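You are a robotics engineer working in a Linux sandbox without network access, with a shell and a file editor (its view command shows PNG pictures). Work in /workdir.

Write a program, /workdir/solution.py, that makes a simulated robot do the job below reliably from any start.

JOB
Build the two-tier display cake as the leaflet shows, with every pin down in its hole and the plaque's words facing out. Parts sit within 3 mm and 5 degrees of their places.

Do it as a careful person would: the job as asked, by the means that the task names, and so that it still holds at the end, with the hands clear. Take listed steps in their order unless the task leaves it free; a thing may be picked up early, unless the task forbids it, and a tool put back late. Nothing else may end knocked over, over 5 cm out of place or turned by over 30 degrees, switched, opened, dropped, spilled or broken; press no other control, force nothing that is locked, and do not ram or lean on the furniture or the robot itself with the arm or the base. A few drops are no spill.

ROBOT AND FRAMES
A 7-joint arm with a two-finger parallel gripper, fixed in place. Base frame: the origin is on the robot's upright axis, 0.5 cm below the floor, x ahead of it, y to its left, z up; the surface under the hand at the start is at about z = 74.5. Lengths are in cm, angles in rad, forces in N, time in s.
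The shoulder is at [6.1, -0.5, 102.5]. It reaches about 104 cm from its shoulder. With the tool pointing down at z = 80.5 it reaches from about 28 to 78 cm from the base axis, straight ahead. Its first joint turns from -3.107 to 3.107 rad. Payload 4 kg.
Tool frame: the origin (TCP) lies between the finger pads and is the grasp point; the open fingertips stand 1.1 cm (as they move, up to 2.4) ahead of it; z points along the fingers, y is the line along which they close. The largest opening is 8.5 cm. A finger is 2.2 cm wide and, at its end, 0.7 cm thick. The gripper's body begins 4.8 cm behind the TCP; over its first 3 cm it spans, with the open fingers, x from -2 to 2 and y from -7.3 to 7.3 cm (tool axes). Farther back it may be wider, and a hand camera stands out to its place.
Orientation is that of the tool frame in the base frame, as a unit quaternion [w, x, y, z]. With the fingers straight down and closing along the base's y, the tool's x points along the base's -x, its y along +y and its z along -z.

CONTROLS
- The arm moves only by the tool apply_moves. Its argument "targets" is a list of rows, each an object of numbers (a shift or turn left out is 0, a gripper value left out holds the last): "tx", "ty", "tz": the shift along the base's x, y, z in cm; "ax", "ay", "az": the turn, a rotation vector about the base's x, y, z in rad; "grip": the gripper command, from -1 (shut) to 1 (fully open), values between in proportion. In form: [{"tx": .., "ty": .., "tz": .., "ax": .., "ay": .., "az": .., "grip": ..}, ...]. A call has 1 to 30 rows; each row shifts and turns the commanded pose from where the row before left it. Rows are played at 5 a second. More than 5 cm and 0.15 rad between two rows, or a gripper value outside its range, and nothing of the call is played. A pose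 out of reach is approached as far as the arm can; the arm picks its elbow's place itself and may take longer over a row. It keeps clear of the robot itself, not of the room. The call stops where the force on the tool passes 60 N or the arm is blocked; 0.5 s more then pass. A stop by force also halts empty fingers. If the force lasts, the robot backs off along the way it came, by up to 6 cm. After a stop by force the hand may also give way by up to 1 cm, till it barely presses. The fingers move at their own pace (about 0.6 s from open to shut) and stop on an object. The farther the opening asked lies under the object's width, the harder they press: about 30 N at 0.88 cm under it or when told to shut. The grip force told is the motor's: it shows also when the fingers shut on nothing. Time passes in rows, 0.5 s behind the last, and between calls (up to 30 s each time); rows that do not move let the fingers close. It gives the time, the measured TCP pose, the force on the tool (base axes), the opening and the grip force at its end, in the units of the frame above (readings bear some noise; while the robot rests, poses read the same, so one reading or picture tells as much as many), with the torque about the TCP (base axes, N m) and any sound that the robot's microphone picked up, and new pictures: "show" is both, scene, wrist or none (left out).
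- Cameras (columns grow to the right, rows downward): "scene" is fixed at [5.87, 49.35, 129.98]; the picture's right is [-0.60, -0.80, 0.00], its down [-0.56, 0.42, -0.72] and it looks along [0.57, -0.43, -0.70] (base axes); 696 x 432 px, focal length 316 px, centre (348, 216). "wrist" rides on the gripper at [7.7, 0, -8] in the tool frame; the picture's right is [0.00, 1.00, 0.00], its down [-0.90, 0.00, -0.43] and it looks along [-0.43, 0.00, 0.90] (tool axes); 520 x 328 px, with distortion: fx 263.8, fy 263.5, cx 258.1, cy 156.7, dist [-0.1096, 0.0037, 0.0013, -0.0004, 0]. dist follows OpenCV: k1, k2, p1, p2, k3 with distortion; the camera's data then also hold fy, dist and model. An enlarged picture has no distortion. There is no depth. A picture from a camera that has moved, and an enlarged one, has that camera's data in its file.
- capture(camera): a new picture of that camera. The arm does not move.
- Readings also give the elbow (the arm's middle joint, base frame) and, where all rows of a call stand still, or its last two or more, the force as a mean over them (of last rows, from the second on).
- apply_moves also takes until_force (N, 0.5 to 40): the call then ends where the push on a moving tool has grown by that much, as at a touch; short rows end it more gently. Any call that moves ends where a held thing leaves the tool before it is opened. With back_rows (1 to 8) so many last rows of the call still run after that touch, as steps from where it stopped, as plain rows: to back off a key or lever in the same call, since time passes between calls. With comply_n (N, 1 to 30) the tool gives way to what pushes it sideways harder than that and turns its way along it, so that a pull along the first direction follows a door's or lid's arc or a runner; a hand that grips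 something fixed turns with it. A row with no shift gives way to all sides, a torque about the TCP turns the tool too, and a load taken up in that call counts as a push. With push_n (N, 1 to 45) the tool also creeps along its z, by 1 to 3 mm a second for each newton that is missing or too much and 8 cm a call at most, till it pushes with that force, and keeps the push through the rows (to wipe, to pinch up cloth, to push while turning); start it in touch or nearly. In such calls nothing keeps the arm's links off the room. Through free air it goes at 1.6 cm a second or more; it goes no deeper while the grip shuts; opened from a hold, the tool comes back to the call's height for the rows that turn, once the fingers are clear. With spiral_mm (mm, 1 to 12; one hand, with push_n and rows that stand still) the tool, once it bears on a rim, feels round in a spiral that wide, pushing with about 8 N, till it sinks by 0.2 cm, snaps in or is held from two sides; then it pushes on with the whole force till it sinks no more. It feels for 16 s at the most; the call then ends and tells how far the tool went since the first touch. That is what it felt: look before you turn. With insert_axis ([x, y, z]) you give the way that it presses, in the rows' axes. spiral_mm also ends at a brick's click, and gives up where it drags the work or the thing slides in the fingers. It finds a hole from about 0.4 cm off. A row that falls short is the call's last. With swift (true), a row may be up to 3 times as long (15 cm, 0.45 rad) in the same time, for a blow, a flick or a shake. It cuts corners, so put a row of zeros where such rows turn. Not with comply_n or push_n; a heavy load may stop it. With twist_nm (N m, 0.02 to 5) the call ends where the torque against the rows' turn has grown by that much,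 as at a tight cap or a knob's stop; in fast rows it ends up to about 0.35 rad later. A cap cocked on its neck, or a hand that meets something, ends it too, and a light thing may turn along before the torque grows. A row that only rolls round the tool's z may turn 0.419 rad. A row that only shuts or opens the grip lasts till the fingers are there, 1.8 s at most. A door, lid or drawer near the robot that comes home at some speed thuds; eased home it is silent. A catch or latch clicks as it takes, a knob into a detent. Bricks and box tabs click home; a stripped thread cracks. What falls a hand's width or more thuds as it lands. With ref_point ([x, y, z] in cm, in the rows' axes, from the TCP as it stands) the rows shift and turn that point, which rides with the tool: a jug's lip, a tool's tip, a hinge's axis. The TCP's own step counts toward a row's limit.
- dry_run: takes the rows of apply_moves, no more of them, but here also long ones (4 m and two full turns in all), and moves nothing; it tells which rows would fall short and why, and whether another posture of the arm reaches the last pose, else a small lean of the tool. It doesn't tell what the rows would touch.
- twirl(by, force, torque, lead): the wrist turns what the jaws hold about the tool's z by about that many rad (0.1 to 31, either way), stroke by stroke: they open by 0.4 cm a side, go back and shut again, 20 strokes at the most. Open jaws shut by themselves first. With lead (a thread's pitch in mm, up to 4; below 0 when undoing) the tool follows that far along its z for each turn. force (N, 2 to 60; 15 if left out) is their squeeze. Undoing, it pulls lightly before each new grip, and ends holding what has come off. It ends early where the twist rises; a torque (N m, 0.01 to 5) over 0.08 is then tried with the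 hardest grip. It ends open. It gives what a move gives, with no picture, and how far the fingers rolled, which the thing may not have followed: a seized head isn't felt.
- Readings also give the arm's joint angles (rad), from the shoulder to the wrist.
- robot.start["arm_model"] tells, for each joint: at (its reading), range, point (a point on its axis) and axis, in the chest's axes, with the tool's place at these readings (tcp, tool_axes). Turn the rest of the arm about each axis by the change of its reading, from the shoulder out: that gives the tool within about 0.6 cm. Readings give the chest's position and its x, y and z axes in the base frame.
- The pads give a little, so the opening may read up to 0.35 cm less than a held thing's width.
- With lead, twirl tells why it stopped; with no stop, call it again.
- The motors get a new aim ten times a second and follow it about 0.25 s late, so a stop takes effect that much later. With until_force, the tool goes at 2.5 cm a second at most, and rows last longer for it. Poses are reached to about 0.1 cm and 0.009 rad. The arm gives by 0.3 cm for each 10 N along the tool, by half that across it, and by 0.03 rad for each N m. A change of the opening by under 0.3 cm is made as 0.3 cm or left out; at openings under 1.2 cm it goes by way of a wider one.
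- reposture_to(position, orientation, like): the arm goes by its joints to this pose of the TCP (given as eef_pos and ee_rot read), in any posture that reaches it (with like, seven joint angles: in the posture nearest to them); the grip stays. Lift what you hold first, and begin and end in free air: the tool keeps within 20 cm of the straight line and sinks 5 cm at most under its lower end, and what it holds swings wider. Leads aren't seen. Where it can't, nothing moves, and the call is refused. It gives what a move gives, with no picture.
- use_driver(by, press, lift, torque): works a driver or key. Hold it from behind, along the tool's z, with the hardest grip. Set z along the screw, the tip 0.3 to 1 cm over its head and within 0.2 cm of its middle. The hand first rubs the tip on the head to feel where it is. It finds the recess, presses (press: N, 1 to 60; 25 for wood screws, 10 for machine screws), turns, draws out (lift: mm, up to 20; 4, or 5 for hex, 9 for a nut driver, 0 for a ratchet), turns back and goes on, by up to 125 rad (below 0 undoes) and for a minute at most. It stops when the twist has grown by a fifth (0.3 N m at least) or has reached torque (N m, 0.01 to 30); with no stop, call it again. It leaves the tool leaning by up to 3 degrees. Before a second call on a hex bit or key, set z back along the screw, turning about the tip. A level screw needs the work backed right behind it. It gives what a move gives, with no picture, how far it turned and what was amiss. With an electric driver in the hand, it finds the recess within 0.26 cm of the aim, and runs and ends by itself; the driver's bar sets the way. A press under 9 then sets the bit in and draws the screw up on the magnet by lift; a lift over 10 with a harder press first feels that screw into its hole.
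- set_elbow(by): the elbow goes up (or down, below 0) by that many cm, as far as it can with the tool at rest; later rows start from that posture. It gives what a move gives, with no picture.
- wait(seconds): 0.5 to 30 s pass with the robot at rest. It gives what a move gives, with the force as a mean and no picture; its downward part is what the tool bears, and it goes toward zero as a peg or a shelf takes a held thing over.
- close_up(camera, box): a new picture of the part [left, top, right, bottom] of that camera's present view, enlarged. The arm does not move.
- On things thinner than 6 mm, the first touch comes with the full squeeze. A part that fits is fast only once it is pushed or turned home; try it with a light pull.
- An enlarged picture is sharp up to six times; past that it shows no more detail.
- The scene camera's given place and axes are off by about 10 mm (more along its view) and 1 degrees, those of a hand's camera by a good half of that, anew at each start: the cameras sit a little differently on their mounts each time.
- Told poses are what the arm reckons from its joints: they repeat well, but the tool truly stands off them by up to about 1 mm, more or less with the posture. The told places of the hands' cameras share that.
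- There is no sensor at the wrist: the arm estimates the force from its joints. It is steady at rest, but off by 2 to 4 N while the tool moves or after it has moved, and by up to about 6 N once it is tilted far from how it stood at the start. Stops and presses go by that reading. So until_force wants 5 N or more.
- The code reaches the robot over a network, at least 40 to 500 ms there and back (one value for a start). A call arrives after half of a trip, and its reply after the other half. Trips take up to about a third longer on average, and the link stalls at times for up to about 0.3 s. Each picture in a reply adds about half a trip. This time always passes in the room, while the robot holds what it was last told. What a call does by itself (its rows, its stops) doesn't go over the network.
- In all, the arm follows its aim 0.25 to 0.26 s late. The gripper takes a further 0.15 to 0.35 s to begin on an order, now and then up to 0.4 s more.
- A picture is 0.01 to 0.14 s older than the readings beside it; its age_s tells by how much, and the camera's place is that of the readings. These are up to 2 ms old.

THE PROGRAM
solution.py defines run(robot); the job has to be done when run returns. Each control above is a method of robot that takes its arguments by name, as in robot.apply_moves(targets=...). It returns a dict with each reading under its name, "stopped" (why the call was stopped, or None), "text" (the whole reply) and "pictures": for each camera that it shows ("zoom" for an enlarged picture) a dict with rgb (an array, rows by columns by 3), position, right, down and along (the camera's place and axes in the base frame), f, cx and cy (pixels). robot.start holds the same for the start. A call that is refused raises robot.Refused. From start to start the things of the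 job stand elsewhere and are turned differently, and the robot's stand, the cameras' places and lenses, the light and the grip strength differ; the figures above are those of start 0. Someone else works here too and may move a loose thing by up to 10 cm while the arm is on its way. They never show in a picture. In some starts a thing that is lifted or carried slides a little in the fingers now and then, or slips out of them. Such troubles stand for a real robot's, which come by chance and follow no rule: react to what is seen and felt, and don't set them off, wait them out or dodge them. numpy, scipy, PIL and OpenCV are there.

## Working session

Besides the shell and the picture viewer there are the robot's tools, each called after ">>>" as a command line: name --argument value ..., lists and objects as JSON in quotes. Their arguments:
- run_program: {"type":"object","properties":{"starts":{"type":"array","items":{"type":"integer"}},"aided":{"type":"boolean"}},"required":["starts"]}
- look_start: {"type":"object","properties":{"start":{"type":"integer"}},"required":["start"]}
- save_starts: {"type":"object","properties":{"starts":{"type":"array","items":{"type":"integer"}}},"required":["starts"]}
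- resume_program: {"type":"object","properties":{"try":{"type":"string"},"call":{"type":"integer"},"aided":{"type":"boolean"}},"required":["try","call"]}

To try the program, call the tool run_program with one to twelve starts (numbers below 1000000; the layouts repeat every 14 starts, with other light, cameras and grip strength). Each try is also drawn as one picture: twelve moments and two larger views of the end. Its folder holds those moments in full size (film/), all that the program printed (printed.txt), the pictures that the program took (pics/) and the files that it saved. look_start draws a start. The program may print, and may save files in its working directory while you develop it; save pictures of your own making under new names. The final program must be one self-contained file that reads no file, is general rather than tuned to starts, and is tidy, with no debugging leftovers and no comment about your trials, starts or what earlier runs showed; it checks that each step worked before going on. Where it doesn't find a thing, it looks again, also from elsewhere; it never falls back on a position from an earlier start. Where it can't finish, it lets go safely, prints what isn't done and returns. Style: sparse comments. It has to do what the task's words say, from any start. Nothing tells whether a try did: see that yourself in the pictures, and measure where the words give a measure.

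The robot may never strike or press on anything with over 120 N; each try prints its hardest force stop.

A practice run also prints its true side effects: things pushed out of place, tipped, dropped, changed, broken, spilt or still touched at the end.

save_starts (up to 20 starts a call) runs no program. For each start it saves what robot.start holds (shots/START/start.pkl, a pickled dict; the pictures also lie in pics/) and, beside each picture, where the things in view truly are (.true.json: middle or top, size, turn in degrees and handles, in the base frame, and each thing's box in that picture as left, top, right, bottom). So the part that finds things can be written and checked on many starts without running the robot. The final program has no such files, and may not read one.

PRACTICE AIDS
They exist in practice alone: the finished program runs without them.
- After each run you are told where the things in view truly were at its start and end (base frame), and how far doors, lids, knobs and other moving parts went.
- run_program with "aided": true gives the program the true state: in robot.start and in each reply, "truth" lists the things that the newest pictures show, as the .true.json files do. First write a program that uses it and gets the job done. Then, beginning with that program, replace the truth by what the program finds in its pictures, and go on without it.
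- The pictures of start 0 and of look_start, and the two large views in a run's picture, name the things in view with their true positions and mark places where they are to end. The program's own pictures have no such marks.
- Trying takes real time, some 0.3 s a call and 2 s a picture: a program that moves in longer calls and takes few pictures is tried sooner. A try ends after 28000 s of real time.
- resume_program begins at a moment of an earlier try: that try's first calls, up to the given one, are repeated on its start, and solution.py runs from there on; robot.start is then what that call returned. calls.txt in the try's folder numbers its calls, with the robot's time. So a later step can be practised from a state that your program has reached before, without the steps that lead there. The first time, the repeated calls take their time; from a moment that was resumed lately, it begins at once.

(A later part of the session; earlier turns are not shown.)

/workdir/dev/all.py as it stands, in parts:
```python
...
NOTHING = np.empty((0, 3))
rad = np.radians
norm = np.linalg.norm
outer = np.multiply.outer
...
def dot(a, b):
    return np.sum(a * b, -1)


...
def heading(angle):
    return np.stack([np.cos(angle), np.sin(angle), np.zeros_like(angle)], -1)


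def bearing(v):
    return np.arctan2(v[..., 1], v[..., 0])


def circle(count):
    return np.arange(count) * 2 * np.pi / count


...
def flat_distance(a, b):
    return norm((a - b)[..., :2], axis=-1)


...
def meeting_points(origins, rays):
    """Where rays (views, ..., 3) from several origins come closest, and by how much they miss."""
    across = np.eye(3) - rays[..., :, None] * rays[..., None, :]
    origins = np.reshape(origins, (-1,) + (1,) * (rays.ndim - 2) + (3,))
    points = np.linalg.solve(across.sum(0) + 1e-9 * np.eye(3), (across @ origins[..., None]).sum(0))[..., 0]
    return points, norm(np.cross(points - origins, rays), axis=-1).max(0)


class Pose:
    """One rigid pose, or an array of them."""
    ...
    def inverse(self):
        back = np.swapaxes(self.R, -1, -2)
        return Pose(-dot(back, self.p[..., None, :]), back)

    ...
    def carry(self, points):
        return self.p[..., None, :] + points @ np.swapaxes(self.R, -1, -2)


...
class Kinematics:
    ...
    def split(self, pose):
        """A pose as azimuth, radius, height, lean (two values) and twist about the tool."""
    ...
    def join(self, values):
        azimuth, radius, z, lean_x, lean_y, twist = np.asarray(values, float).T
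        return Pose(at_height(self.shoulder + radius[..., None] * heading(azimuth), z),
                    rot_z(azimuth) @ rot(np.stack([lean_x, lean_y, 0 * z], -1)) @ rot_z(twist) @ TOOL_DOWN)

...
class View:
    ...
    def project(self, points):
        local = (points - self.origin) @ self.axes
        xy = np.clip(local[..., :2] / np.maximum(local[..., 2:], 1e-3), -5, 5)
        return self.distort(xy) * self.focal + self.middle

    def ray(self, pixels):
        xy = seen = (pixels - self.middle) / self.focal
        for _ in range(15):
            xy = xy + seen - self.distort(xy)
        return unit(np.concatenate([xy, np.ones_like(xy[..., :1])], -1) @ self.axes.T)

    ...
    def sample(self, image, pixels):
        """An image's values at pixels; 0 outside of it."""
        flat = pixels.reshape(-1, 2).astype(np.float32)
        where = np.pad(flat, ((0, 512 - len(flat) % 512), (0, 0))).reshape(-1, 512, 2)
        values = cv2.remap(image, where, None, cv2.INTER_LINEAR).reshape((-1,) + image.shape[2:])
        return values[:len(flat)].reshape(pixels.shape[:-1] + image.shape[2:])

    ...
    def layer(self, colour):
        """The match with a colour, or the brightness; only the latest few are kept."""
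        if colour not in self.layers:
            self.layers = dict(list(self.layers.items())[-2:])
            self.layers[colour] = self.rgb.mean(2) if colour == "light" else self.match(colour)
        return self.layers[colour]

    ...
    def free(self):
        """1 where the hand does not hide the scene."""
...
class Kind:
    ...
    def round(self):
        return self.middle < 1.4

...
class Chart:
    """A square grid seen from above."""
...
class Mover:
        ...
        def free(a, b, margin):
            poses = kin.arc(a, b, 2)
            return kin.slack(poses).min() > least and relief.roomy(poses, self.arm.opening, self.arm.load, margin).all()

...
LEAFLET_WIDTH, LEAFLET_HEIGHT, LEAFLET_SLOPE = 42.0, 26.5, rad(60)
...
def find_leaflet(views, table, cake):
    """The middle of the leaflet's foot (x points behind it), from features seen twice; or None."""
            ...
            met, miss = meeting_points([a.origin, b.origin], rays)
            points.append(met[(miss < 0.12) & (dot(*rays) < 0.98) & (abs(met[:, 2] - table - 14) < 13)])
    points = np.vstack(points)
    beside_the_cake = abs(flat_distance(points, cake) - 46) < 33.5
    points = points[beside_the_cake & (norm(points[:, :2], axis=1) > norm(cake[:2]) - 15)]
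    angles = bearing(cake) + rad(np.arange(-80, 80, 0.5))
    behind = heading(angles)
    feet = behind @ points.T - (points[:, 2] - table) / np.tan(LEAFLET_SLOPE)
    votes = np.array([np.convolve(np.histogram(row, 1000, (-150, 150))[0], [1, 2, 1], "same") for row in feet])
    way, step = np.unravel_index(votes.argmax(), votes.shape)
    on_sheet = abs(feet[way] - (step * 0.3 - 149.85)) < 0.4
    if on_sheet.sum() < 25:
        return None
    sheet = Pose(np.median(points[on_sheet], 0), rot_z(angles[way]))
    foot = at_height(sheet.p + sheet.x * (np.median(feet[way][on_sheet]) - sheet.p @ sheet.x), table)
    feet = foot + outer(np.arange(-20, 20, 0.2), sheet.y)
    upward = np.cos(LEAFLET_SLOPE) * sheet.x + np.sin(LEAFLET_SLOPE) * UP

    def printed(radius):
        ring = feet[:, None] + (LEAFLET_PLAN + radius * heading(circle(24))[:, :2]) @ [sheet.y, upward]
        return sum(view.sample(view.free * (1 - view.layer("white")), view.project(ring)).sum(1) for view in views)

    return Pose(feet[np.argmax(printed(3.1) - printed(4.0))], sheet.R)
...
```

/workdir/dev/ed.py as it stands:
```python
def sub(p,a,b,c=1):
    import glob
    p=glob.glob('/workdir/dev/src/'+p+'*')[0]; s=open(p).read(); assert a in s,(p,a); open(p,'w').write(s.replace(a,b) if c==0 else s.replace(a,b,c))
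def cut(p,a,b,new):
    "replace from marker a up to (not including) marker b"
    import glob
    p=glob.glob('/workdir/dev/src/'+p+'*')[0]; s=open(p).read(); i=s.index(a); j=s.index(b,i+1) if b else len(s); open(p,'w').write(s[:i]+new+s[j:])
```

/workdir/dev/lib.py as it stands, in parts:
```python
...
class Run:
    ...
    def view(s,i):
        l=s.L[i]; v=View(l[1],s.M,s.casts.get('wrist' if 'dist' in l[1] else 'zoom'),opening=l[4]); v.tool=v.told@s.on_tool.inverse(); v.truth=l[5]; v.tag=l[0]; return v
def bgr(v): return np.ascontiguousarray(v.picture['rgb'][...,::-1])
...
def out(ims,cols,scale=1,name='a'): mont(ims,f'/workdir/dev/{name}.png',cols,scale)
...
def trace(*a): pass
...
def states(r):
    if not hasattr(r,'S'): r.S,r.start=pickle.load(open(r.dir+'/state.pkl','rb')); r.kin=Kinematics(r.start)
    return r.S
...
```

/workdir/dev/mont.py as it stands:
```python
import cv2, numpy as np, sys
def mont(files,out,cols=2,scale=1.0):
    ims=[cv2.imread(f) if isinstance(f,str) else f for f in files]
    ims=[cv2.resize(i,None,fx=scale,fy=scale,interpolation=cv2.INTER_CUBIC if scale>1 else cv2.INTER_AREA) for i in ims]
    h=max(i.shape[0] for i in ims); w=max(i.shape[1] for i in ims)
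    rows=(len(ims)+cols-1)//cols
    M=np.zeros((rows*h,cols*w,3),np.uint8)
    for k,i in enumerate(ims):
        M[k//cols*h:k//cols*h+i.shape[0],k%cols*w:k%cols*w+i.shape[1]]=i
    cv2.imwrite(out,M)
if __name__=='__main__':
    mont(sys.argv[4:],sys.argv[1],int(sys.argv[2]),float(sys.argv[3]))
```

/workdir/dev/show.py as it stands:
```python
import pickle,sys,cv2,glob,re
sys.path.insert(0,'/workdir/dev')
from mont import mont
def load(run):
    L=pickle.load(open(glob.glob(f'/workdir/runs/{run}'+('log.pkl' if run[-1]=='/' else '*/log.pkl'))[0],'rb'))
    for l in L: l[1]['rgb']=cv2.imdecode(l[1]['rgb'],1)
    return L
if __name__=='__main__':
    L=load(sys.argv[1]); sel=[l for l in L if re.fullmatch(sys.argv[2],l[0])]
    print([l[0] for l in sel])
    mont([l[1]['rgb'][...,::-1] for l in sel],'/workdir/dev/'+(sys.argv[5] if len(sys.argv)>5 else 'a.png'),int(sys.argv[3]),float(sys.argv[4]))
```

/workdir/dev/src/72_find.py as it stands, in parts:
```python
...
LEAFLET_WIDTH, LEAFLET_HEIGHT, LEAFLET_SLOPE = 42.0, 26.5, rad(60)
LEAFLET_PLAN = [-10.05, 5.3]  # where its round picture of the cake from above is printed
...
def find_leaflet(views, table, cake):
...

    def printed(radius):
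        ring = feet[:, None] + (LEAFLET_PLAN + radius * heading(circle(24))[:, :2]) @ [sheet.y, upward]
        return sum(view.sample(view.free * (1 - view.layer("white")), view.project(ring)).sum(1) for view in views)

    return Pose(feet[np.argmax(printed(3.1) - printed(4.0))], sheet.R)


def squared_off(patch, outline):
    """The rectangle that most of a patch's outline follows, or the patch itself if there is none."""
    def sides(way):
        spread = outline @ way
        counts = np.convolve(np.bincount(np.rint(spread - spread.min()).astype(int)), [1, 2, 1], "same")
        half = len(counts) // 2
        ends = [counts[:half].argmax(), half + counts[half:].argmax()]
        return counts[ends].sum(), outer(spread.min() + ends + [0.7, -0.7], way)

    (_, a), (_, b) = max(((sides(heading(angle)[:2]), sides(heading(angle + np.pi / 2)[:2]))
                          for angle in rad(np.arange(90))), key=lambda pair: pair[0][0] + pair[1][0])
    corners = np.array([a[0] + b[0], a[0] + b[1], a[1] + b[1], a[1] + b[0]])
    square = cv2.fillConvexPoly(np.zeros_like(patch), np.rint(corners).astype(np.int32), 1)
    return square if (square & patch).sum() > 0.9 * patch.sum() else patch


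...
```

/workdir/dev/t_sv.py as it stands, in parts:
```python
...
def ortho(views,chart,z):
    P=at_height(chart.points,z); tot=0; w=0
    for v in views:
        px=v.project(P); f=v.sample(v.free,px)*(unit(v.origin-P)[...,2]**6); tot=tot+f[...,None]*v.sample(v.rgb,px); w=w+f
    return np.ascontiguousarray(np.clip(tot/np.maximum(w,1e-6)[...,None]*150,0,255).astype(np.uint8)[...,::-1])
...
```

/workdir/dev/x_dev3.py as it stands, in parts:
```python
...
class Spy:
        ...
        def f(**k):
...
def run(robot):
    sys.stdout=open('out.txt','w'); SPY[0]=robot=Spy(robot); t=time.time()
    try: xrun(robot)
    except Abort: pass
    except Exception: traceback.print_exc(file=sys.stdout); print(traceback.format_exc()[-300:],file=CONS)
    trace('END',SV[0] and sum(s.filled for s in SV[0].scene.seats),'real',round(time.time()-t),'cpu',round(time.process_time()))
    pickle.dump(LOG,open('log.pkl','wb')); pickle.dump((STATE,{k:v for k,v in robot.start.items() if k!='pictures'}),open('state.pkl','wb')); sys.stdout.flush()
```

View /workdir/dev/a.png

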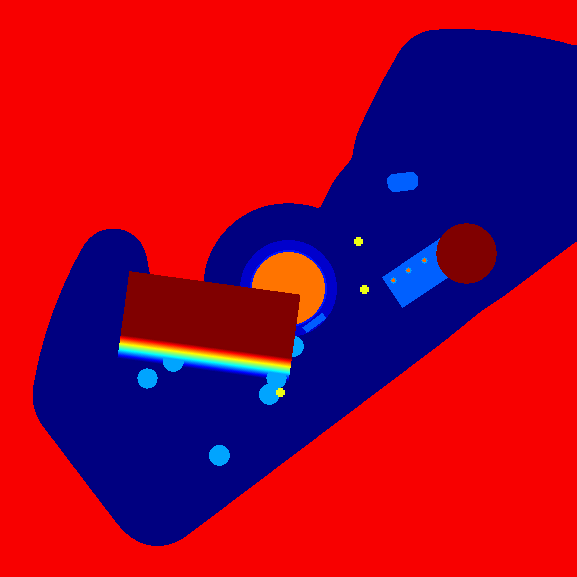

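```bash
cd /workdir && ls -d runs/*/ | while read d; do [ -f $d/log.pkl ] && [ -f $d/cal.npy ] && echo -n "$(basename $d) "; done; echo; cat > dev/t_leaf.py <<'E'
from lib import *
def feats(views, table, cake):
    sift, points = cv2.SIFT_create(), [NOTHING]
    features = [(view, *sift.detectAndCompute(np.clip(view.layer("light") * 160, 0, 255).astype(np.uint8),
                                              view.free.astype(np.uint8))) for view in views]
    for (a, keys_a, text_a), (b, keys_b, text_b) in combinations([f for f in features if len(f[1]) > 2], 2):
        matches = [m for m, other in cv2.BFMatcher().knnMatch(text_a, text_b, k=2) if m.distance < 0.8 * other.distance]
        if matches:
            rays = np.array([a.ray(np.array([keys_a[m.queryIdx].pt for m in matches])),
                             b.ray(np.array([keys_b[m.trainIdx].pt for m in matches]))])
            met, miss = meeting_points([a.origin, b.origin], rays)
            points.append(met[(miss < 0.12) & (dot(*rays) < 0.98) & (abs(met[:, 2] - table - 14) < 13)])
    return np.vstack(points)
def setup_views(r):
    S=states(r); s=[x for x in S if x['tag']=='scene'][0]
    idx=[i for i in range(s['pic']) if 'dist' in r.L[i][1] and ('sweep' in r.L[i][0] or 'look_around' in r.L[i][0] or 'listcomp' in r.L[i][0])]
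    return s,[r.view(i) for i in idx]
if __name__=='__main__':
    r=Run('043_start110'); s,views=setup_views(r); print(len(views),[v.tag for v in views][-6:])
    P=feats(views,r.table,r.cake.p); print(len(P))
    from t_sv import ortho
    ch=Chart(r.cake.p,72); im=ortho(views,ch,r.table+1)
    for p in P:
        c=((p-ch.corner)/ch.step)[1::-1]; h=(p[2]-r.table)/27
        cv2.circle(im,tuple(int(x) for x in c),2,tuple(int(x) for x in cv2.applyColorMap(np.uint8([[h*255]]),cv2.COLORMAP_JET)[0,0]),-1)
    out([im[::-1,::-1]]+[cv2.resize(bgr(v),(577,577)) for v in views[14:17]],2)
E
python3 dev/t_leaf.py
```

```text
013_start28 013_start29 013_start31 013_start32 013_start33 013_start34 013_start35 013_start36 013_start37 013_start38 013_start39 014_start40 014_start41 015_start28 015_start30 015_start33 016_start28 016_start30 016_start33 017_start28 017_start30 017_start33 017_start35 018_start29 018_start30 018_start31 018_start32 018_start34 018_start35 018_start36 021_start29 021_start31 021_start34 021_start35 021_start36 021_start37 021_start38 021_start39 021_start40 021_start41 022_start29 022_start35 022_start37 022_start39 022_start40 022_start41 022_start42 022_start44 023_start37 023_start44 023_start45 023_start46 023_start47 023_start48 024_start49 024_start50 024_start52 024_start54 024_start56 024_start58 024_start59 024_start60 029_start50 029_start54 029_start55 029_start61 029_start62 029_start63 029_start64 029_start65 030_start61 030_start66 030_start67 030_start68 030_start69 030_start70 030_start71 030_start72 032_start55 033_start55 034_start55 035_start37 035_start44 035_start45 035_start46 035_start47 035_start48 036_start71 036_start73 036_start74 036_start75 036_start76 036_start77 036_start78 036_start79 038_start77 038_start78 038_start80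 038_start81 038_start82 038_start83 038_start84 038_start85 043_start110 
22 ['set_up/sweep/wide', 'set_up/sweep/wide', 'look_around/look_at/wide', 'look_around/look_at/wide', 'look_around/look_at/wide', 'look_around/look_at/wide']
530
```

View /workdir/dev/a.png

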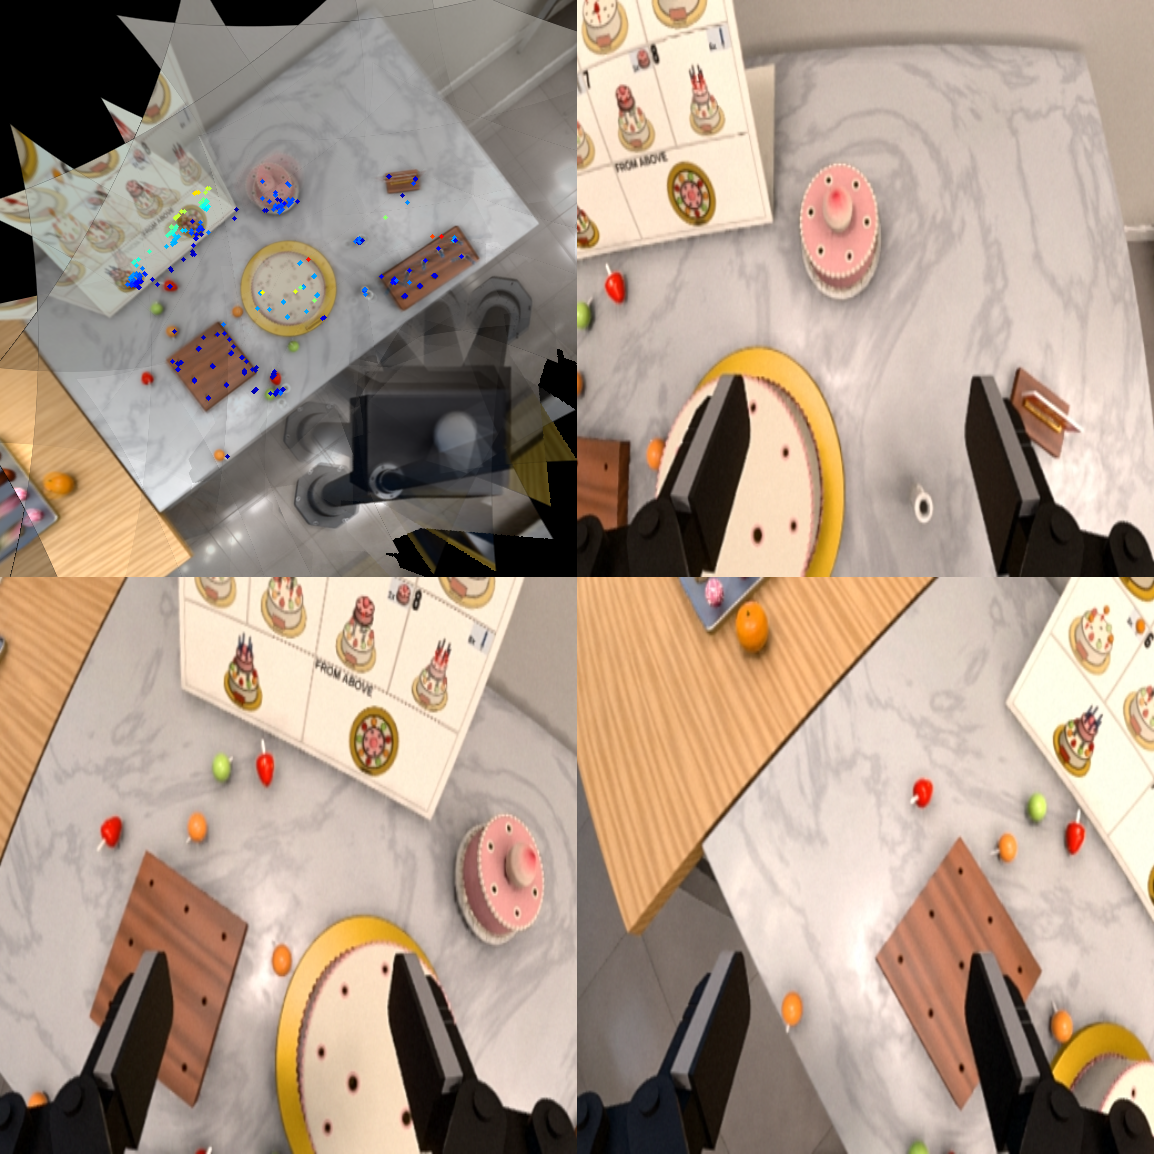

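```bash
cd /workdir && cat > dev/t_leaf2.py <<'E'
from t_leaf import *
D={}
names=[os.path.basename(d[:-1]) for d in sorted(glob.glob('runs/*/')) if os.path.exists(d+'state.pkl') and os.path.exists(d+'cal.npy')]
seen={}
for n in names: seen[n.split('_')[1]]=n
for n in seen.values():
    try:
        r=Run(n); s,views=setup_views(r)
        D[n]=(feats(views,r.table,r.cake.p),r.table,r.cake.p,s['leaflet'])
    except Exception as e: print(n,repr(e)[:80])
pickle.dump(D,open('dev/leaf.pkl','wb')); print(len(D))
E
time python3 dev/t_leaf2.py
```

```text
55
real	1m38.231s
user	1m49.034s
sys	0m5.377s
```

```bash
cd /workdir && cat > dev/t_leaf3.py <<'E'
from lib import *
D=pickle.load(open('dev/leaf.pkl','rb'))
def vote(points,table,cake,mode):
    beside_the_cake = abs(flat_distance(points, cake) - 46) < 33.5
    points = points[beside_the_cake & (norm(points[:, :2], axis=1) > norm(cake[:2]) - 15)]
    w=np.ones(len(points))
    if mode>=1:
        points=points[np.unique(np.rint(points/1.5),axis=0,return_index=True)[1]]; w=np.ones(len(points))
    if mode>=2: 
        points=points[points[:,2]>table+3]; w=np.ones(len(points))
    angles = bearing(cake) + rad(np.arange(-80, 80, 0.5)); behind = heading(angles)
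    feet = behind @ points.T - (points[:, 2] - table) / np.tan(LEAFLET_SLOPE)
    votes = np.array([np.convolve(np.histogram(row, 1000, (-150, 150),weights=w)[0], [1, 2, 1] if mode<3 else [1,2,2,2,1], "same") for row in feet])
    d=np.arange(1000)*.3-149.85
    if mode>=2: votes*=(d[None]-(behind@cake)[:,None]>11.5)
    way, step = np.unravel_index(votes.argmax(), votes.shape)
    rel=d[None]-(behind@cake)[:,None]
    on=abs(feet[way]-d[step])<2.5
    v2=np.array([np.convolve(np.histogram(row[~on], 1000, (-150, 150))[0], [1, 2, 1] if mode<3 else [1,2,2,2,1], "same") for row in feet])
    if mode>=2: v2*=rel>11.5
    return f'{np.degrees(angles[way]):6.1f} {rel[way,step]:5.1f} {votes.max():4.0f}/{v2.max():3.0f}'
for n,(P,table,cake,lf) in sorted(D.items(),key=lambda x:int(x[0][9:])%14):
    print(n[9:],int(n[9:])%14,' | '.join(vote(P,table,cake,m) for m in (0,2,3)))
E
python3 dev/t_leaf3.py
```

```text
28 0    9.3  20.5  556/ 81 |    8.8  20.4  184/  6 |    8.3  20.2  216/  8
42 0    8.8  20.3  417/127 |    8.8  20.3  147/  8 |    8.8  20.3  157/ 10
56 0    9.4  20.4  661/225 |    8.9  20.5  196/ 11 |    8.4  20.3  230/ 18
70 0    8.8  20.4  465/265 |    8.8  20.4  162/ 11 |    8.3  20.2  179/ 16
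84 0    8.8  20.3  448/249 |    8.8  20.3  160/ 10 |    8.3  20.2  178/ 14
29 1  -29.9  23.3  463/ 63 |  -29.9  23.3  139/ 10 |  -30.4  23.2  157/ 14
71 1  -30.5  23.0  481/244 |  -30.5  23.0  149/  9 |  -29.5  23.4  188/ 12
85 1  -29.4  23.4  587/211 |  -29.4  23.4  185/ 11 |  -29.4  23.4  222/ 17
30 2   36.1  19.6  306/161 |   35.1  19.5  113/  7 |   35.1  19.5  129/ 10
44 2   35.1  19.6  613/104 |   35.1  19.6  184/  7 |   35.6  19.4  230/  9
58 2   36.7  19.8  237/ 99 |   35.7  19.8  110/  9 |   36.7  19.8  152/ 13
72 2   -9.3  19.7  425/116 |   -9.3  19.7  146/ 11 |   -9.3  19.7  166/ 17
31 3   11.1  15.9  261/ 74 |   11.1  15.9  100/  8 |   11.1  15.9  136/ 10
45 3   11.2  15.9  661/196 |   11.2  15.9  174/  8 |   11.7  15.9  208/ 10
59 3   12.1  16.2  616/246 |   11.1  15.9  170/  8 |   11.6  15.9  198/ 11
73 3   11.6  16.0  517/201 |   11.6  16.0  151/  7 |   11.6  16.0  166/  9
32 4   35.2  19.4  300/110 |   34.7  19.5  115/  6 |   35.7  19.6  138/  9
46 4   34.8  19.2  237/176 |   34.8  19.2   97/  9 |   35.3  19.4  124/ 11
60 4   34.2  19.3  576/ 90 |   34.2  19.3  129/ 10 |   34.7  19.5  155/ 16
74 4   34.8  19.5  296/206 |   34.8  19.5  117/  8 |   34.8  19.5  145/ 12
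33 5   40.9  17.3  429/ 62 |   40.9  17.3  164/  7 |   40.4  17.0  182/  8
47 5   40.8  17.3  317/142 |   40.8  17.3  122/  8 |   40.8  17.3  133/ 10
61 5   41.0  17.3  332/272 |   41.0  17.3  131/  9 |   41.0  17.3  142/ 14
75 5   40.9  17.3  447/195 |   40.9  17.3  148/  8 |   40.9  17.3  188/ 11
34 6   38.4  14.4  353/ 99 |   38.4  14.4  117/  5 |   38.4  14.4  137/  6
48 6   38.3  14.3  458/ 63 |   38.3  14.3  154/  7 |   38.3  14.3  191/  8
62 6   38.8  14.5  287/ 51 |   38.8  14.5  104/  7 |   38.8  14.5  120/ 10
76 6   39.8  14.8  174/ 51 |   38.8  14.7   73/  6 |   39.3  14.6   99/  8
35 7   45.6  15.7  558/141 |   45.6  15.7  110/  7 |   45.6  15.7  146/  8
49 7   46.0  15.7  719/140 |   46.0  15.7  182/ 10 |   46.5  15.6  226/ 14
63 7   46.1  15.7  623/156 |   46.1  15.7  165/  9 |   46.1  15.7  214/ 12
77 7   46.0  15.7  644/150 |   46.0  15.7  136/ 10 |   46.0  15.7  169/ 14
36 8   53.4  19.2  449/110 |   53.4  19.2  163/ 13 |   53.4  19.2  188/ 16
50 8   53.4  19.2  298/184 |   53.4  19.2  126/ 13 |   53.4  19.2  159/ 15
64 8   53.4  19.4  602/262 |   53.4  19.4  179/ 16 |   53.9  19.5  213/ 23
78 8   53.4  19.3  646/151 |   53.9  19.4  171/  9 |   53.9  19.4  212/ 13
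37 9    2.1  21.9  382/245 |    1.6  21.7  130/ 11 |    1.1  21.8  156/ 14
65 9    1.7  21.8  405/256 |    1.7  21.8  154/ 16 |    1.2  21.6  171/ 26
79 9    1.7  21.8  366/222 |    1.7  21.8  157/ 10 |    1.2  21.7  184/ 14
38 10   -4.0  16.2  492/118 |   -5.0  16.4  143/ 11 |   -4.5  16.1  191/ 14
52 10   -4.0  16.2  477/ 79 |   -4.0  16.2  145/  9 |   -4.5  16.1  181/ 13
66 10   -5.1  16.4  461/145 |   -4.1  16.3  162/  9 |   -4.1  16.3  188/ 14
80 10   -3.6  16.4  526/140 |   -4.1  16.3  148/  7 |   -4.1  16.3  177/  9
39 11   17.1  21.8  580/ 88 |   17.1  21.8  139/  8 |   16.1  21.8  163/ 10
67 11   16.5  21.7  608/138 |   16.5  21.7  143/ 12 |   16.5  21.7  166/ 17
81 11   16.6  21.7  450/137 |   16.6  21.7  167/ 10 |   16.1  21.6  187/ 15
40 12   40.2  23.5  197/ 64 |   40.2  23.5   99/  9 |   39.2  23.3  106/ 14
54 12   40.8  23.4  239/206 |   40.8  23.4  103/ 14 |   39.8  23.1  137/ 25
68 12   40.2  23.6  217/190 |   39.7  23.9   99/ 13 |   40.2  23.9  151/ 16
82 12   40.2  23.5  275/179 |   40.2  23.5   88/ 12 |   40.2  23.5  104/ 21
110 12   -7.8 -23.1  164/154 |   38.2  22.6   79/ 14 |   39.2  23.0  108/ 22
41 13    1.8  18.5  320/151 |    1.8  18.5  134/  9 |    2.3  18.6  177/ 12
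55 13  -57.6 -159.8    0/  0 |  -57.6 -159.8    0/  0 |  -57.6 -159.8    0/  0
69 13    1.8  18.3  399/283 |    1.3  18.1  144/ 10 |    0.8  18.0  172/ 15
83 13    1.3  18.4  351/268 |    1.3  18.4  123/ 12 |    0.8  18.0  146/ 19
```

```bash
cd /workdir/dev && python3 - <<'E'
from ed import *
sub('72_','abs(met[:, 2] - table - 14) < 13)','abs(met[:, 2] - table - 15) < 12)')
sub('72_','''    angles = bearing(cake) + rad(np.arange(-80, 80, 0.5))
''','''    points = points[np.unique(np.rint(points / 1.2), axis=0, return_index=True)[1]]  # one vote for each spot
    angles = bearing(cake) + rad(np.arange(-80, 80, 0.5))
''')
sub('72_','feet = behind @ points.T - (points','feet = behind @ (points - cake).T - (points')
sub('72_','np.histogram(row, 1000, (-150, 150))[0], [1, 2, 1], "same")','np.histogram(row, 200, (0, 60))[0], [1, 3, 4, 3, 1], "same")')
sub('72_','abs(feet[way] - (step * 0.3 - 149.85)) < 0.4','abs(feet[way] - (step + 0.5) * 0.3) < 0.5')
sub('72_','if on_sheet.sum() < 25:','if on_sheet.sum() < 18:')
sub('72_','np.median(feet[way][on_sheet]) - sheet.p @ sheet.x)','np.median(feet[way][on_sheet]) - (sheet.p - cake) @ sheet.x)')
E
cd .. && cat > dev/t_leaf4.py <<'E'
from t_leaf import *
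D=pickle.load(open('dev/leaf.pkl','rb'))
for n,(P,table,cake,lf) in sorted(D.items(),key=lambda x:int(x[0][9:])%14):
    if not len(P): continue
    r=Run(n); s,views=setup_views(r); L=find_leaflet(views,table,cake); O=Pose(*lf)
    print(n[9:],int(n[9:])%14,(O.inverse()@L).p[:2],round(np.degrees(bearing((O.inverse()@L).x)),1),'cake in leaflet',L.inverse().carry(cake[None])[0,:2],end=' | ' if int(n[9:])%2 else '\n')
E
python3 dev/t_leaf4.py
```

```text
28 0 [-0.    0.09] -0.2 cake in leaflet [-20.47 -13.82]
42 0 [0.08 0.08] -1.2 cake in leaflet [-20.26 -14.1 ]
56 0 [0.   0.17] 0.4 cake in leaflet [-20.5  -13.74]
70 0 [-0.04 -0.16] 0.5 cake in leaflet [-20.46 -13.54]
84 0 [ 0.01 -0.12] 0.0 cake in leaflet [-20.34 -13.74]
29 1 [ 0.02 -0.04] 0.1 cake in leaflet [-23.29 -16.93] | 71 1 [ 0.01 -0.05] 0.5 cake in leaflet [-23.21 -16.88] | 85 1 [0.01 0.09] -0.5 cake in leaflet [-23.24 -16.93] | 30 2 [-0.    0.02] -0.4 cake in leaflet [-19.56  -9.98]
44 2 [-0.01  0.09] -0.5 cake in leaflet [-19.38 -10.41]
58 2 [ 0.04 -0.13] -0.3 cake in leaflet [-19.71 -10.05]
72 2 [ 0.   -0.17] -0.0 cake in leaflet [-19.66  -9.7 ]
31 3 [-0.02 -0.01] 0.6 cake in leaflet [-16.05  -8.52] | 45 3 [-0.01 -0.03] 0.5 cake in leaflet [-16.    -8.48] | 59 3 [-0.05 -0.07] -0.4 cake in leaflet [-16.02  -8.54] | 73 3 [-0.02 -0.07] -0.0 cake in leaflet [-15.98  -8.57] | 32 4 [ 0.06 -0.15] -0.3 cake in leaflet [-19.39 -14.99]
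46 4 [ 0.02 -0.08] 0.0 cake in leaflet [-19.31 -15.08]
60 4 [-0.03 -0.03] 0.2 cake in leaflet [-19.34 -15.25]
74 4 [ 0.01 -0.04] -0.5 cake in leaflet [-19.35 -15.22]
33 5 [ 0.01 -0.07] -0.1 cake in leaflet [-17.29 -16.2 ] | 47 5 [-0.02  0.08] 0.0 cake in leaflet [-17.29 -16.3 ] | 61 5 [-0.01 -0.05] -0.0 cake in leaflet [-17.25 -16.05] | 75 5 [-0.04 -0.12] -0.0 cake in leaflet [-17.2  -16.14] | 34 6 [-0.01 -0.05] -0.1 cake in leaflet [-14.46 -17.48]
48 6 [-0.04 -0.07] 0.5 cake in leaflet [-14.47 -17.36]
62 6 [0.01 0.1 ] -0.0 cake in leaflet [-14.58 -17.53]
76 6 [ 0.04 -0.06] -0.0 cake in leaflet [-14.91 -17.28]
35 7 [ 0.06 -0.19] 0.1 cake in leaflet [-15.84  -3.73] | 49 7 [-0.02 -0.1 ] 0.5 cake in leaflet [-15.72  -3.63] | 63 7 [-0. -0.] 0.5 cake in leaflet [-15.78  -3.64] | 77 7 [-0.01  0.12] -0.0 cake in leaflet [-15.75  -3.89] | 36 8 [-0.01  0.01] -0.1 cake in leaflet [-19.26 -11.66]
50 8 [0.   0.11] 0.0 cake in leaflet [-19.34 -11.74]
64 8 [-0.02  0.12] 0.0 cake in leaflet [-19.29 -11.79]
78 8 [ 0.01 -0.07] -0.0 cake in leaflet [-19.32 -11.67]
37 9 [ 0.   -0.08] -0.5 cake in leaflet [-21.78 -16.07] | 65 9 [-0.02  0.11] -0.0 cake in leaflet [-21.76 -16.14] | 79 9 [ 0.01 -0.06] -0.0 cake in leaflet [-21.78 -16.05] | 38 10 [ 0.1  -0.07] -0.5 cake in leaflet [-16.3   -6.98]
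52 10 [ 0.01 -0.  ] 0.0 cake in leaflet [-16.28  -6.92]
66 10 [-0.23 -0.13] 1.0 cake in leaflet [-16.31  -6.94]
80 10 [ 0.13 -0.11] -1.0 cake in leaflet [-16.37  -7.05]
39 11 [ 0.05 -0.09] -0.4 cake in leaflet [-21.78  -6.67] | 67 11 [-0.05 -0.11] 0.5 cake in leaflet [-21.69  -6.45] | 81 11 [-0.05 -0.04] 0.0 cake in leaflet [-21.69  -6.79] | 40 12 [0.09 0.05] -0.8 cake in leaflet [-23.34 -17.94]
54 12 [ 0.07 -0.09] -0.5 cake in leaflet [-23.27 -17.76]
68 12 [ 0.03 20.05] 1.0 cake in leaflet [-24.16 -37.39]
82 12 [-0.02  0.04] -0.5 cake in leaflet [-23.23 -18.07]
110 12 [25.35 10.91] 47.0 cake in leaflet [-22.97 -18.36]
41 13 [-0.06 -0.03] -0.2 cake in leaflet [-18.49 -17.59] | 69 13 [ 0.01 -0.17] -0.5 cake in leaflet [-18.2  -17.54] | 83 13 [-0.1  -0.07] 0.5 cake in leaflet [-18.38 -17.34] | 
```

```bash
cd /workdir/dev && python3 - <<'E'
from ed import *
cut('72_','''    def printed(radius):''','''def squared_off''','''    def printed(radius):
        rings = LEAFLET_PLAN + outer([-0.8, -0.4, 0, 0.4, 0.8], [0, 1])[:, None] + radius * heading(circle(24))[:, :2]
        rings = feet[:, None, None] + rings @ [sheet.y, upward]
        return sum(view.sample(view.free * (1 - view.layer("white")), view.project(rings)).sum(-1) for view in views)

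    covered = (abs((points[on_sheet] - feet[:, None]) @ sheet.y) < LEAFLET_WIDTH / 2).mean(1)
    trace("leaflet", covered, (printed(3.1) - printed(4.0)).max(1), on_sheet.sum())
    return Pose(feet[np.argmax(covered ** 2 * (printed(3.1) - printed(4.0)).max(1))], sheet.R)


''')
E
cd .. && sed -n 28,48p dev/src/72_find.py; cat > dev/t_leaf4.py <<'E'
from t_leaf import *
import lib
D=pickle.load(open('dev/leaf.pkl','rb'))
T=[]; lib.trace=lambda *a: T.append(a)
for k,(n,(P,table,cake,lf)) in enumerate(sorted(D.items(),key=lambda x:int(x[0][9:])%14)):
    if not len(P): continue
    r=Run(n); s,views=setup_views(r); L=find_leaflet(views,table,cake); O=Pose(*lf); _,cov,pr,cnt=T[-1]
    sc=cov**2*pr; i=sc.argmax(); far=abs(np.arange(len(sc))-i)>15
    print(n[9:],int(n[9:])%14,f'{(O.inverse()@L).p[1]:.1f} n{cnt} cov {cov[i]:.2f} raw {pr[i]:.0f}/{pr[far].max():.0f} sc {sc[i]:.0f}/{sc[far].max():.0f}',end=' | ' if k%3 else '\n')
E
python3 dev/t_leaf4.py
```

```text
    votes = np.array([np.convolve(np.histogram(row, 200, (0, 60))[0], [1, 3, 4, 3, 1], "same") for row in feet])
    way, step = np.unravel_index(votes.argmax(), votes.shape)
    on_sheet = abs(feet[way] - (step + 0.5) * 0.3) < 0.5
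    if on_sheet.sum() < 18:
        return None
    sheet = Pose(np.median(points[on_sheet], 0), rot_z(angles[way]))
    foot = at_height(sheet.p + sheet.x * (np.median(feet[way][on_sheet]) - (sheet.p - cake) @ sheet.x), table)
    feet = foot + outer(np.arange(-20, 20, 0.2), sheet.y)
    upward = np.cos(LEAFLET_SLOPE) * sheet.x + np.sin(LEAFLET_SLOPE) * UP

    def printed(radius):
        rings = LEAFLET_PLAN + outer([-0.8, -0.4, 0, 0.4, 0.8], [0, 1])[:, None] + radius * heading(circle(24))[:, :2]
        rings = feet[:, None, None] + rings @ [sheet.y, upward]
        return sum(view.sample(view.free * (1 - view.layer("white")), view.project(rings)).sum(-1) for view in views)

    covered = (abs((points[on_sheet] - feet[:, None]) @ sheet.y) < LEAFLET_WIDTH / 2).mean(1)
    trace("leaflet", covered, (printed(3.1) - printed(4.0)).max(1), on_sheet.sum())
    return Pose(feet[np.argmax(covered ** 2 * (printed(3.1) - printed(4.0)).max(1))], sheet.R)


def squared_off(patch, outline):
28 0 0.1 n128 cov 1.00 raw 147/24 sc 147/23
42 0 0.1 n89 cov 1.00 raw 115/17 sc 115/17 | 56 0 -0.0 n141 cov 1.00 raw 161/25 sc 161/23 | 70 0 -0.2 n104 cov 1.00 raw 126/17 sc 126/17
84 0 -0.1 n107 cov 1.00 raw 131/18 sc 131/18 | 29 1 -0.0 n86 cov 1.00 raw 132/42 sc 132/18 | 71 1 -0.0 n107 cov 1.00 raw 147/23 sc 147/21
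85 1 0.1 n123 cov 0.99 raw 164/21 sc 162/18 | 30 2 0.0 n79 cov 1.00 raw 109/19 sc 109/18 | 44 2 0.1 n123 cov 1.00 raw 100/14 sc 100/13
58 2 -0.1 n87 cov 1.00 raw 90/17 sc 90/17 | 72 2 0.0 n104 cov 1.00 raw 97/12 sc 97/12 | 31 3 -0.0 n77 cov 1.00 raw 96/60 sc 96/16
45 3 -0.0 n126 cov 1.00 raw 106/17 sc 106/17 | 59 3 -0.1 n119 cov 1.00 raw 104/18 sc 104/14 | 73 3 -0.1 n100 cov 1.00 raw 103/15 sc 103/14
32 4 -0.1 n80 cov 1.00 raw 68/10 sc 68/9 | 46 4 -0.1 n76 cov 1.00 raw 71/9 sc 71/9 | 60 4 -0.0 n94 cov 1.00 raw 123/17 sc 123/17
74 4 -0.0 n85 cov 1.00 raw 71/13 sc 71/12 | 33 5 -0.1 n94 cov 1.00 raw 129/16 sc 129/15 | 47 5 0.1 n81 cov 1.00 raw 102/15 sc 102/13
61 5 -0.0 n79 cov 1.00 raw 105/17 sc 105/16 | 75 5 -0.1 n101 cov 1.00 raw 117/19 sc 117/17 | 34 6 -0.0 n81 cov 1.00 raw 87/10 sc 87/9
48 6 -0.1 n102 cov 1.00 raw 85/14 sc 85/14 | 62 6 0.1 n70 cov 1.00 raw 86/12 sc 86/11 | 76 6 -0.1 n53 cov 1.00 raw 82/9 sc 82/9
35 7 -0.2 n91 cov 1.00 raw 105/15 sc 105/14 | 49 7 -0.1 n147 cov 1.00 raw 113/16 sc 113/14 | 63 7 -0.0 n127 cov 1.00 raw 91/66 sc 91/19
77 7 0.1 n104 cov 1.00 raw 119/15 sc 119/15 | 36 8 0.0 n113 cov 1.00 raw 104/57 sc 104/18 | 50 8 0.1 n89 cov 1.00 raw 93/52 sc 93/15
64 8 0.1 n133 cov 1.00 raw 119/45 sc 119/16 | 78 8 -0.1 n134 cov 1.00 raw 148/18 sc 148/17 | 37 9 -0.1 n99 cov 1.00 raw 110/17 sc 110/17
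65 9 0.1 n102 cov 1.00 raw 136/23 sc 136/23 | 79 9 -0.1 n104 cov 1.00 raw 123/15 sc 123/15 | 38 10 -0.1 n114 cov 1.00 raw 157/26 sc 157/25
52 10 -0.0 n117 cov 1.00 raw 146/20 sc 146/20 | 66 10 -0.1 n115 cov 1.00 raw 154/18 sc 154/18 | 80 10 -0.1 n110 cov 1.00 raw 147/18 sc 147/18
39 11 -0.1 n91 cov 1.00 raw 180/22 sc 180/22 | 67 11 -0.1 n103 cov 1.00 raw 183/23 sc 183/22 | 81 11 -0.0 n114 cov 1.00 raw 157/18 sc 157/18
40 12 0.1 n62 cov 1.00 raw 76/10 sc 76/8 | 54 12 -0.1 n82 cov 1.00 raw 88/11 sc 88/11 | 68 12 0.1 n86 cov 1.00 raw 89/53 sc 89/15
82 12 0.0 n65 cov 1.00 raw 72/14 sc 72/10 | 110 12 10.9 n53 cov 1.00 raw 79/9 sc 79/9 | 41 13 -0.2 n103 cov 1.00 raw 128/18 sc 128/18
69 13 -0.2 n93 cov 1.00 raw 130/16 sc 130/16 | 83 13 -0.1 n99 cov 1.00 raw 127/19 sc 127/18
```

```bash
cd /workdir && cat > dev/t_leaf5.py <<'E'
from t_leaf import *
import lib
T=[]; lib.trace=lambda *a: T.append(a); k=0
for d in sorted(glob.glob('runs/0[23][0-9]_*/state.pkl')):
    n=d.split('/')[1]
    if n[:3] not in('029','030','036','038'): continue
    r=Run(n); S=states(r)
    for s in [s for s in S if s['tag']=='stock'][:3]:
        idx=[]; i=s['pic']
        while 'sweep' in r.L[i][0]: idx.append(i); i-=1
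        views=[r.view(i) for i in idx[::-1]]; L=find_leaflet(views,s['table'],s['cake'][0]); O=Pose(*s['leaflet']); k+=1
        if L is None: print(n,'NONE',len(views)); continue
        _,cov,pr,cnt=T[-1]; sc=cov**2*pr; i=sc.argmax(); far=abs(np.arange(len(sc))-i)>15
        print(n[9:],f'{(O.inverse()@L).p[:2].round(1)} n{cnt} {sc[i]:.0f}/{sc[far].max():.0f}',end=' | ' if k%4 else '\n')
E
python3 dev/t_leaf5.py
```

```text
50 [-0.   0.1] n77 60/16 | 50 [0. 0.] n75 118/16 | 55 [ 0.1 -0.2] n52 135/21 | 55 [ 0.1 -0.2] n54 122/22
61 [ 0.1 -0.1] n61 102/17 | 61 [0.  0.1] n69 122/17 | 64 [-0.1 -0.1] n79 59/16 | 71 [-0.  -0.2] n86 69/18
71 [-0.  -0.1] n95 111/18 | 72 [0. 0.] n69 120/16 | 72 [ 0.  -0.1] n63 74/12 | 79 [-0.  -0.1] n67 133/15
77 [0.1 0.2] n73 104/13 | 78 [ 0.  -0.1] n61 77/17 | 
```

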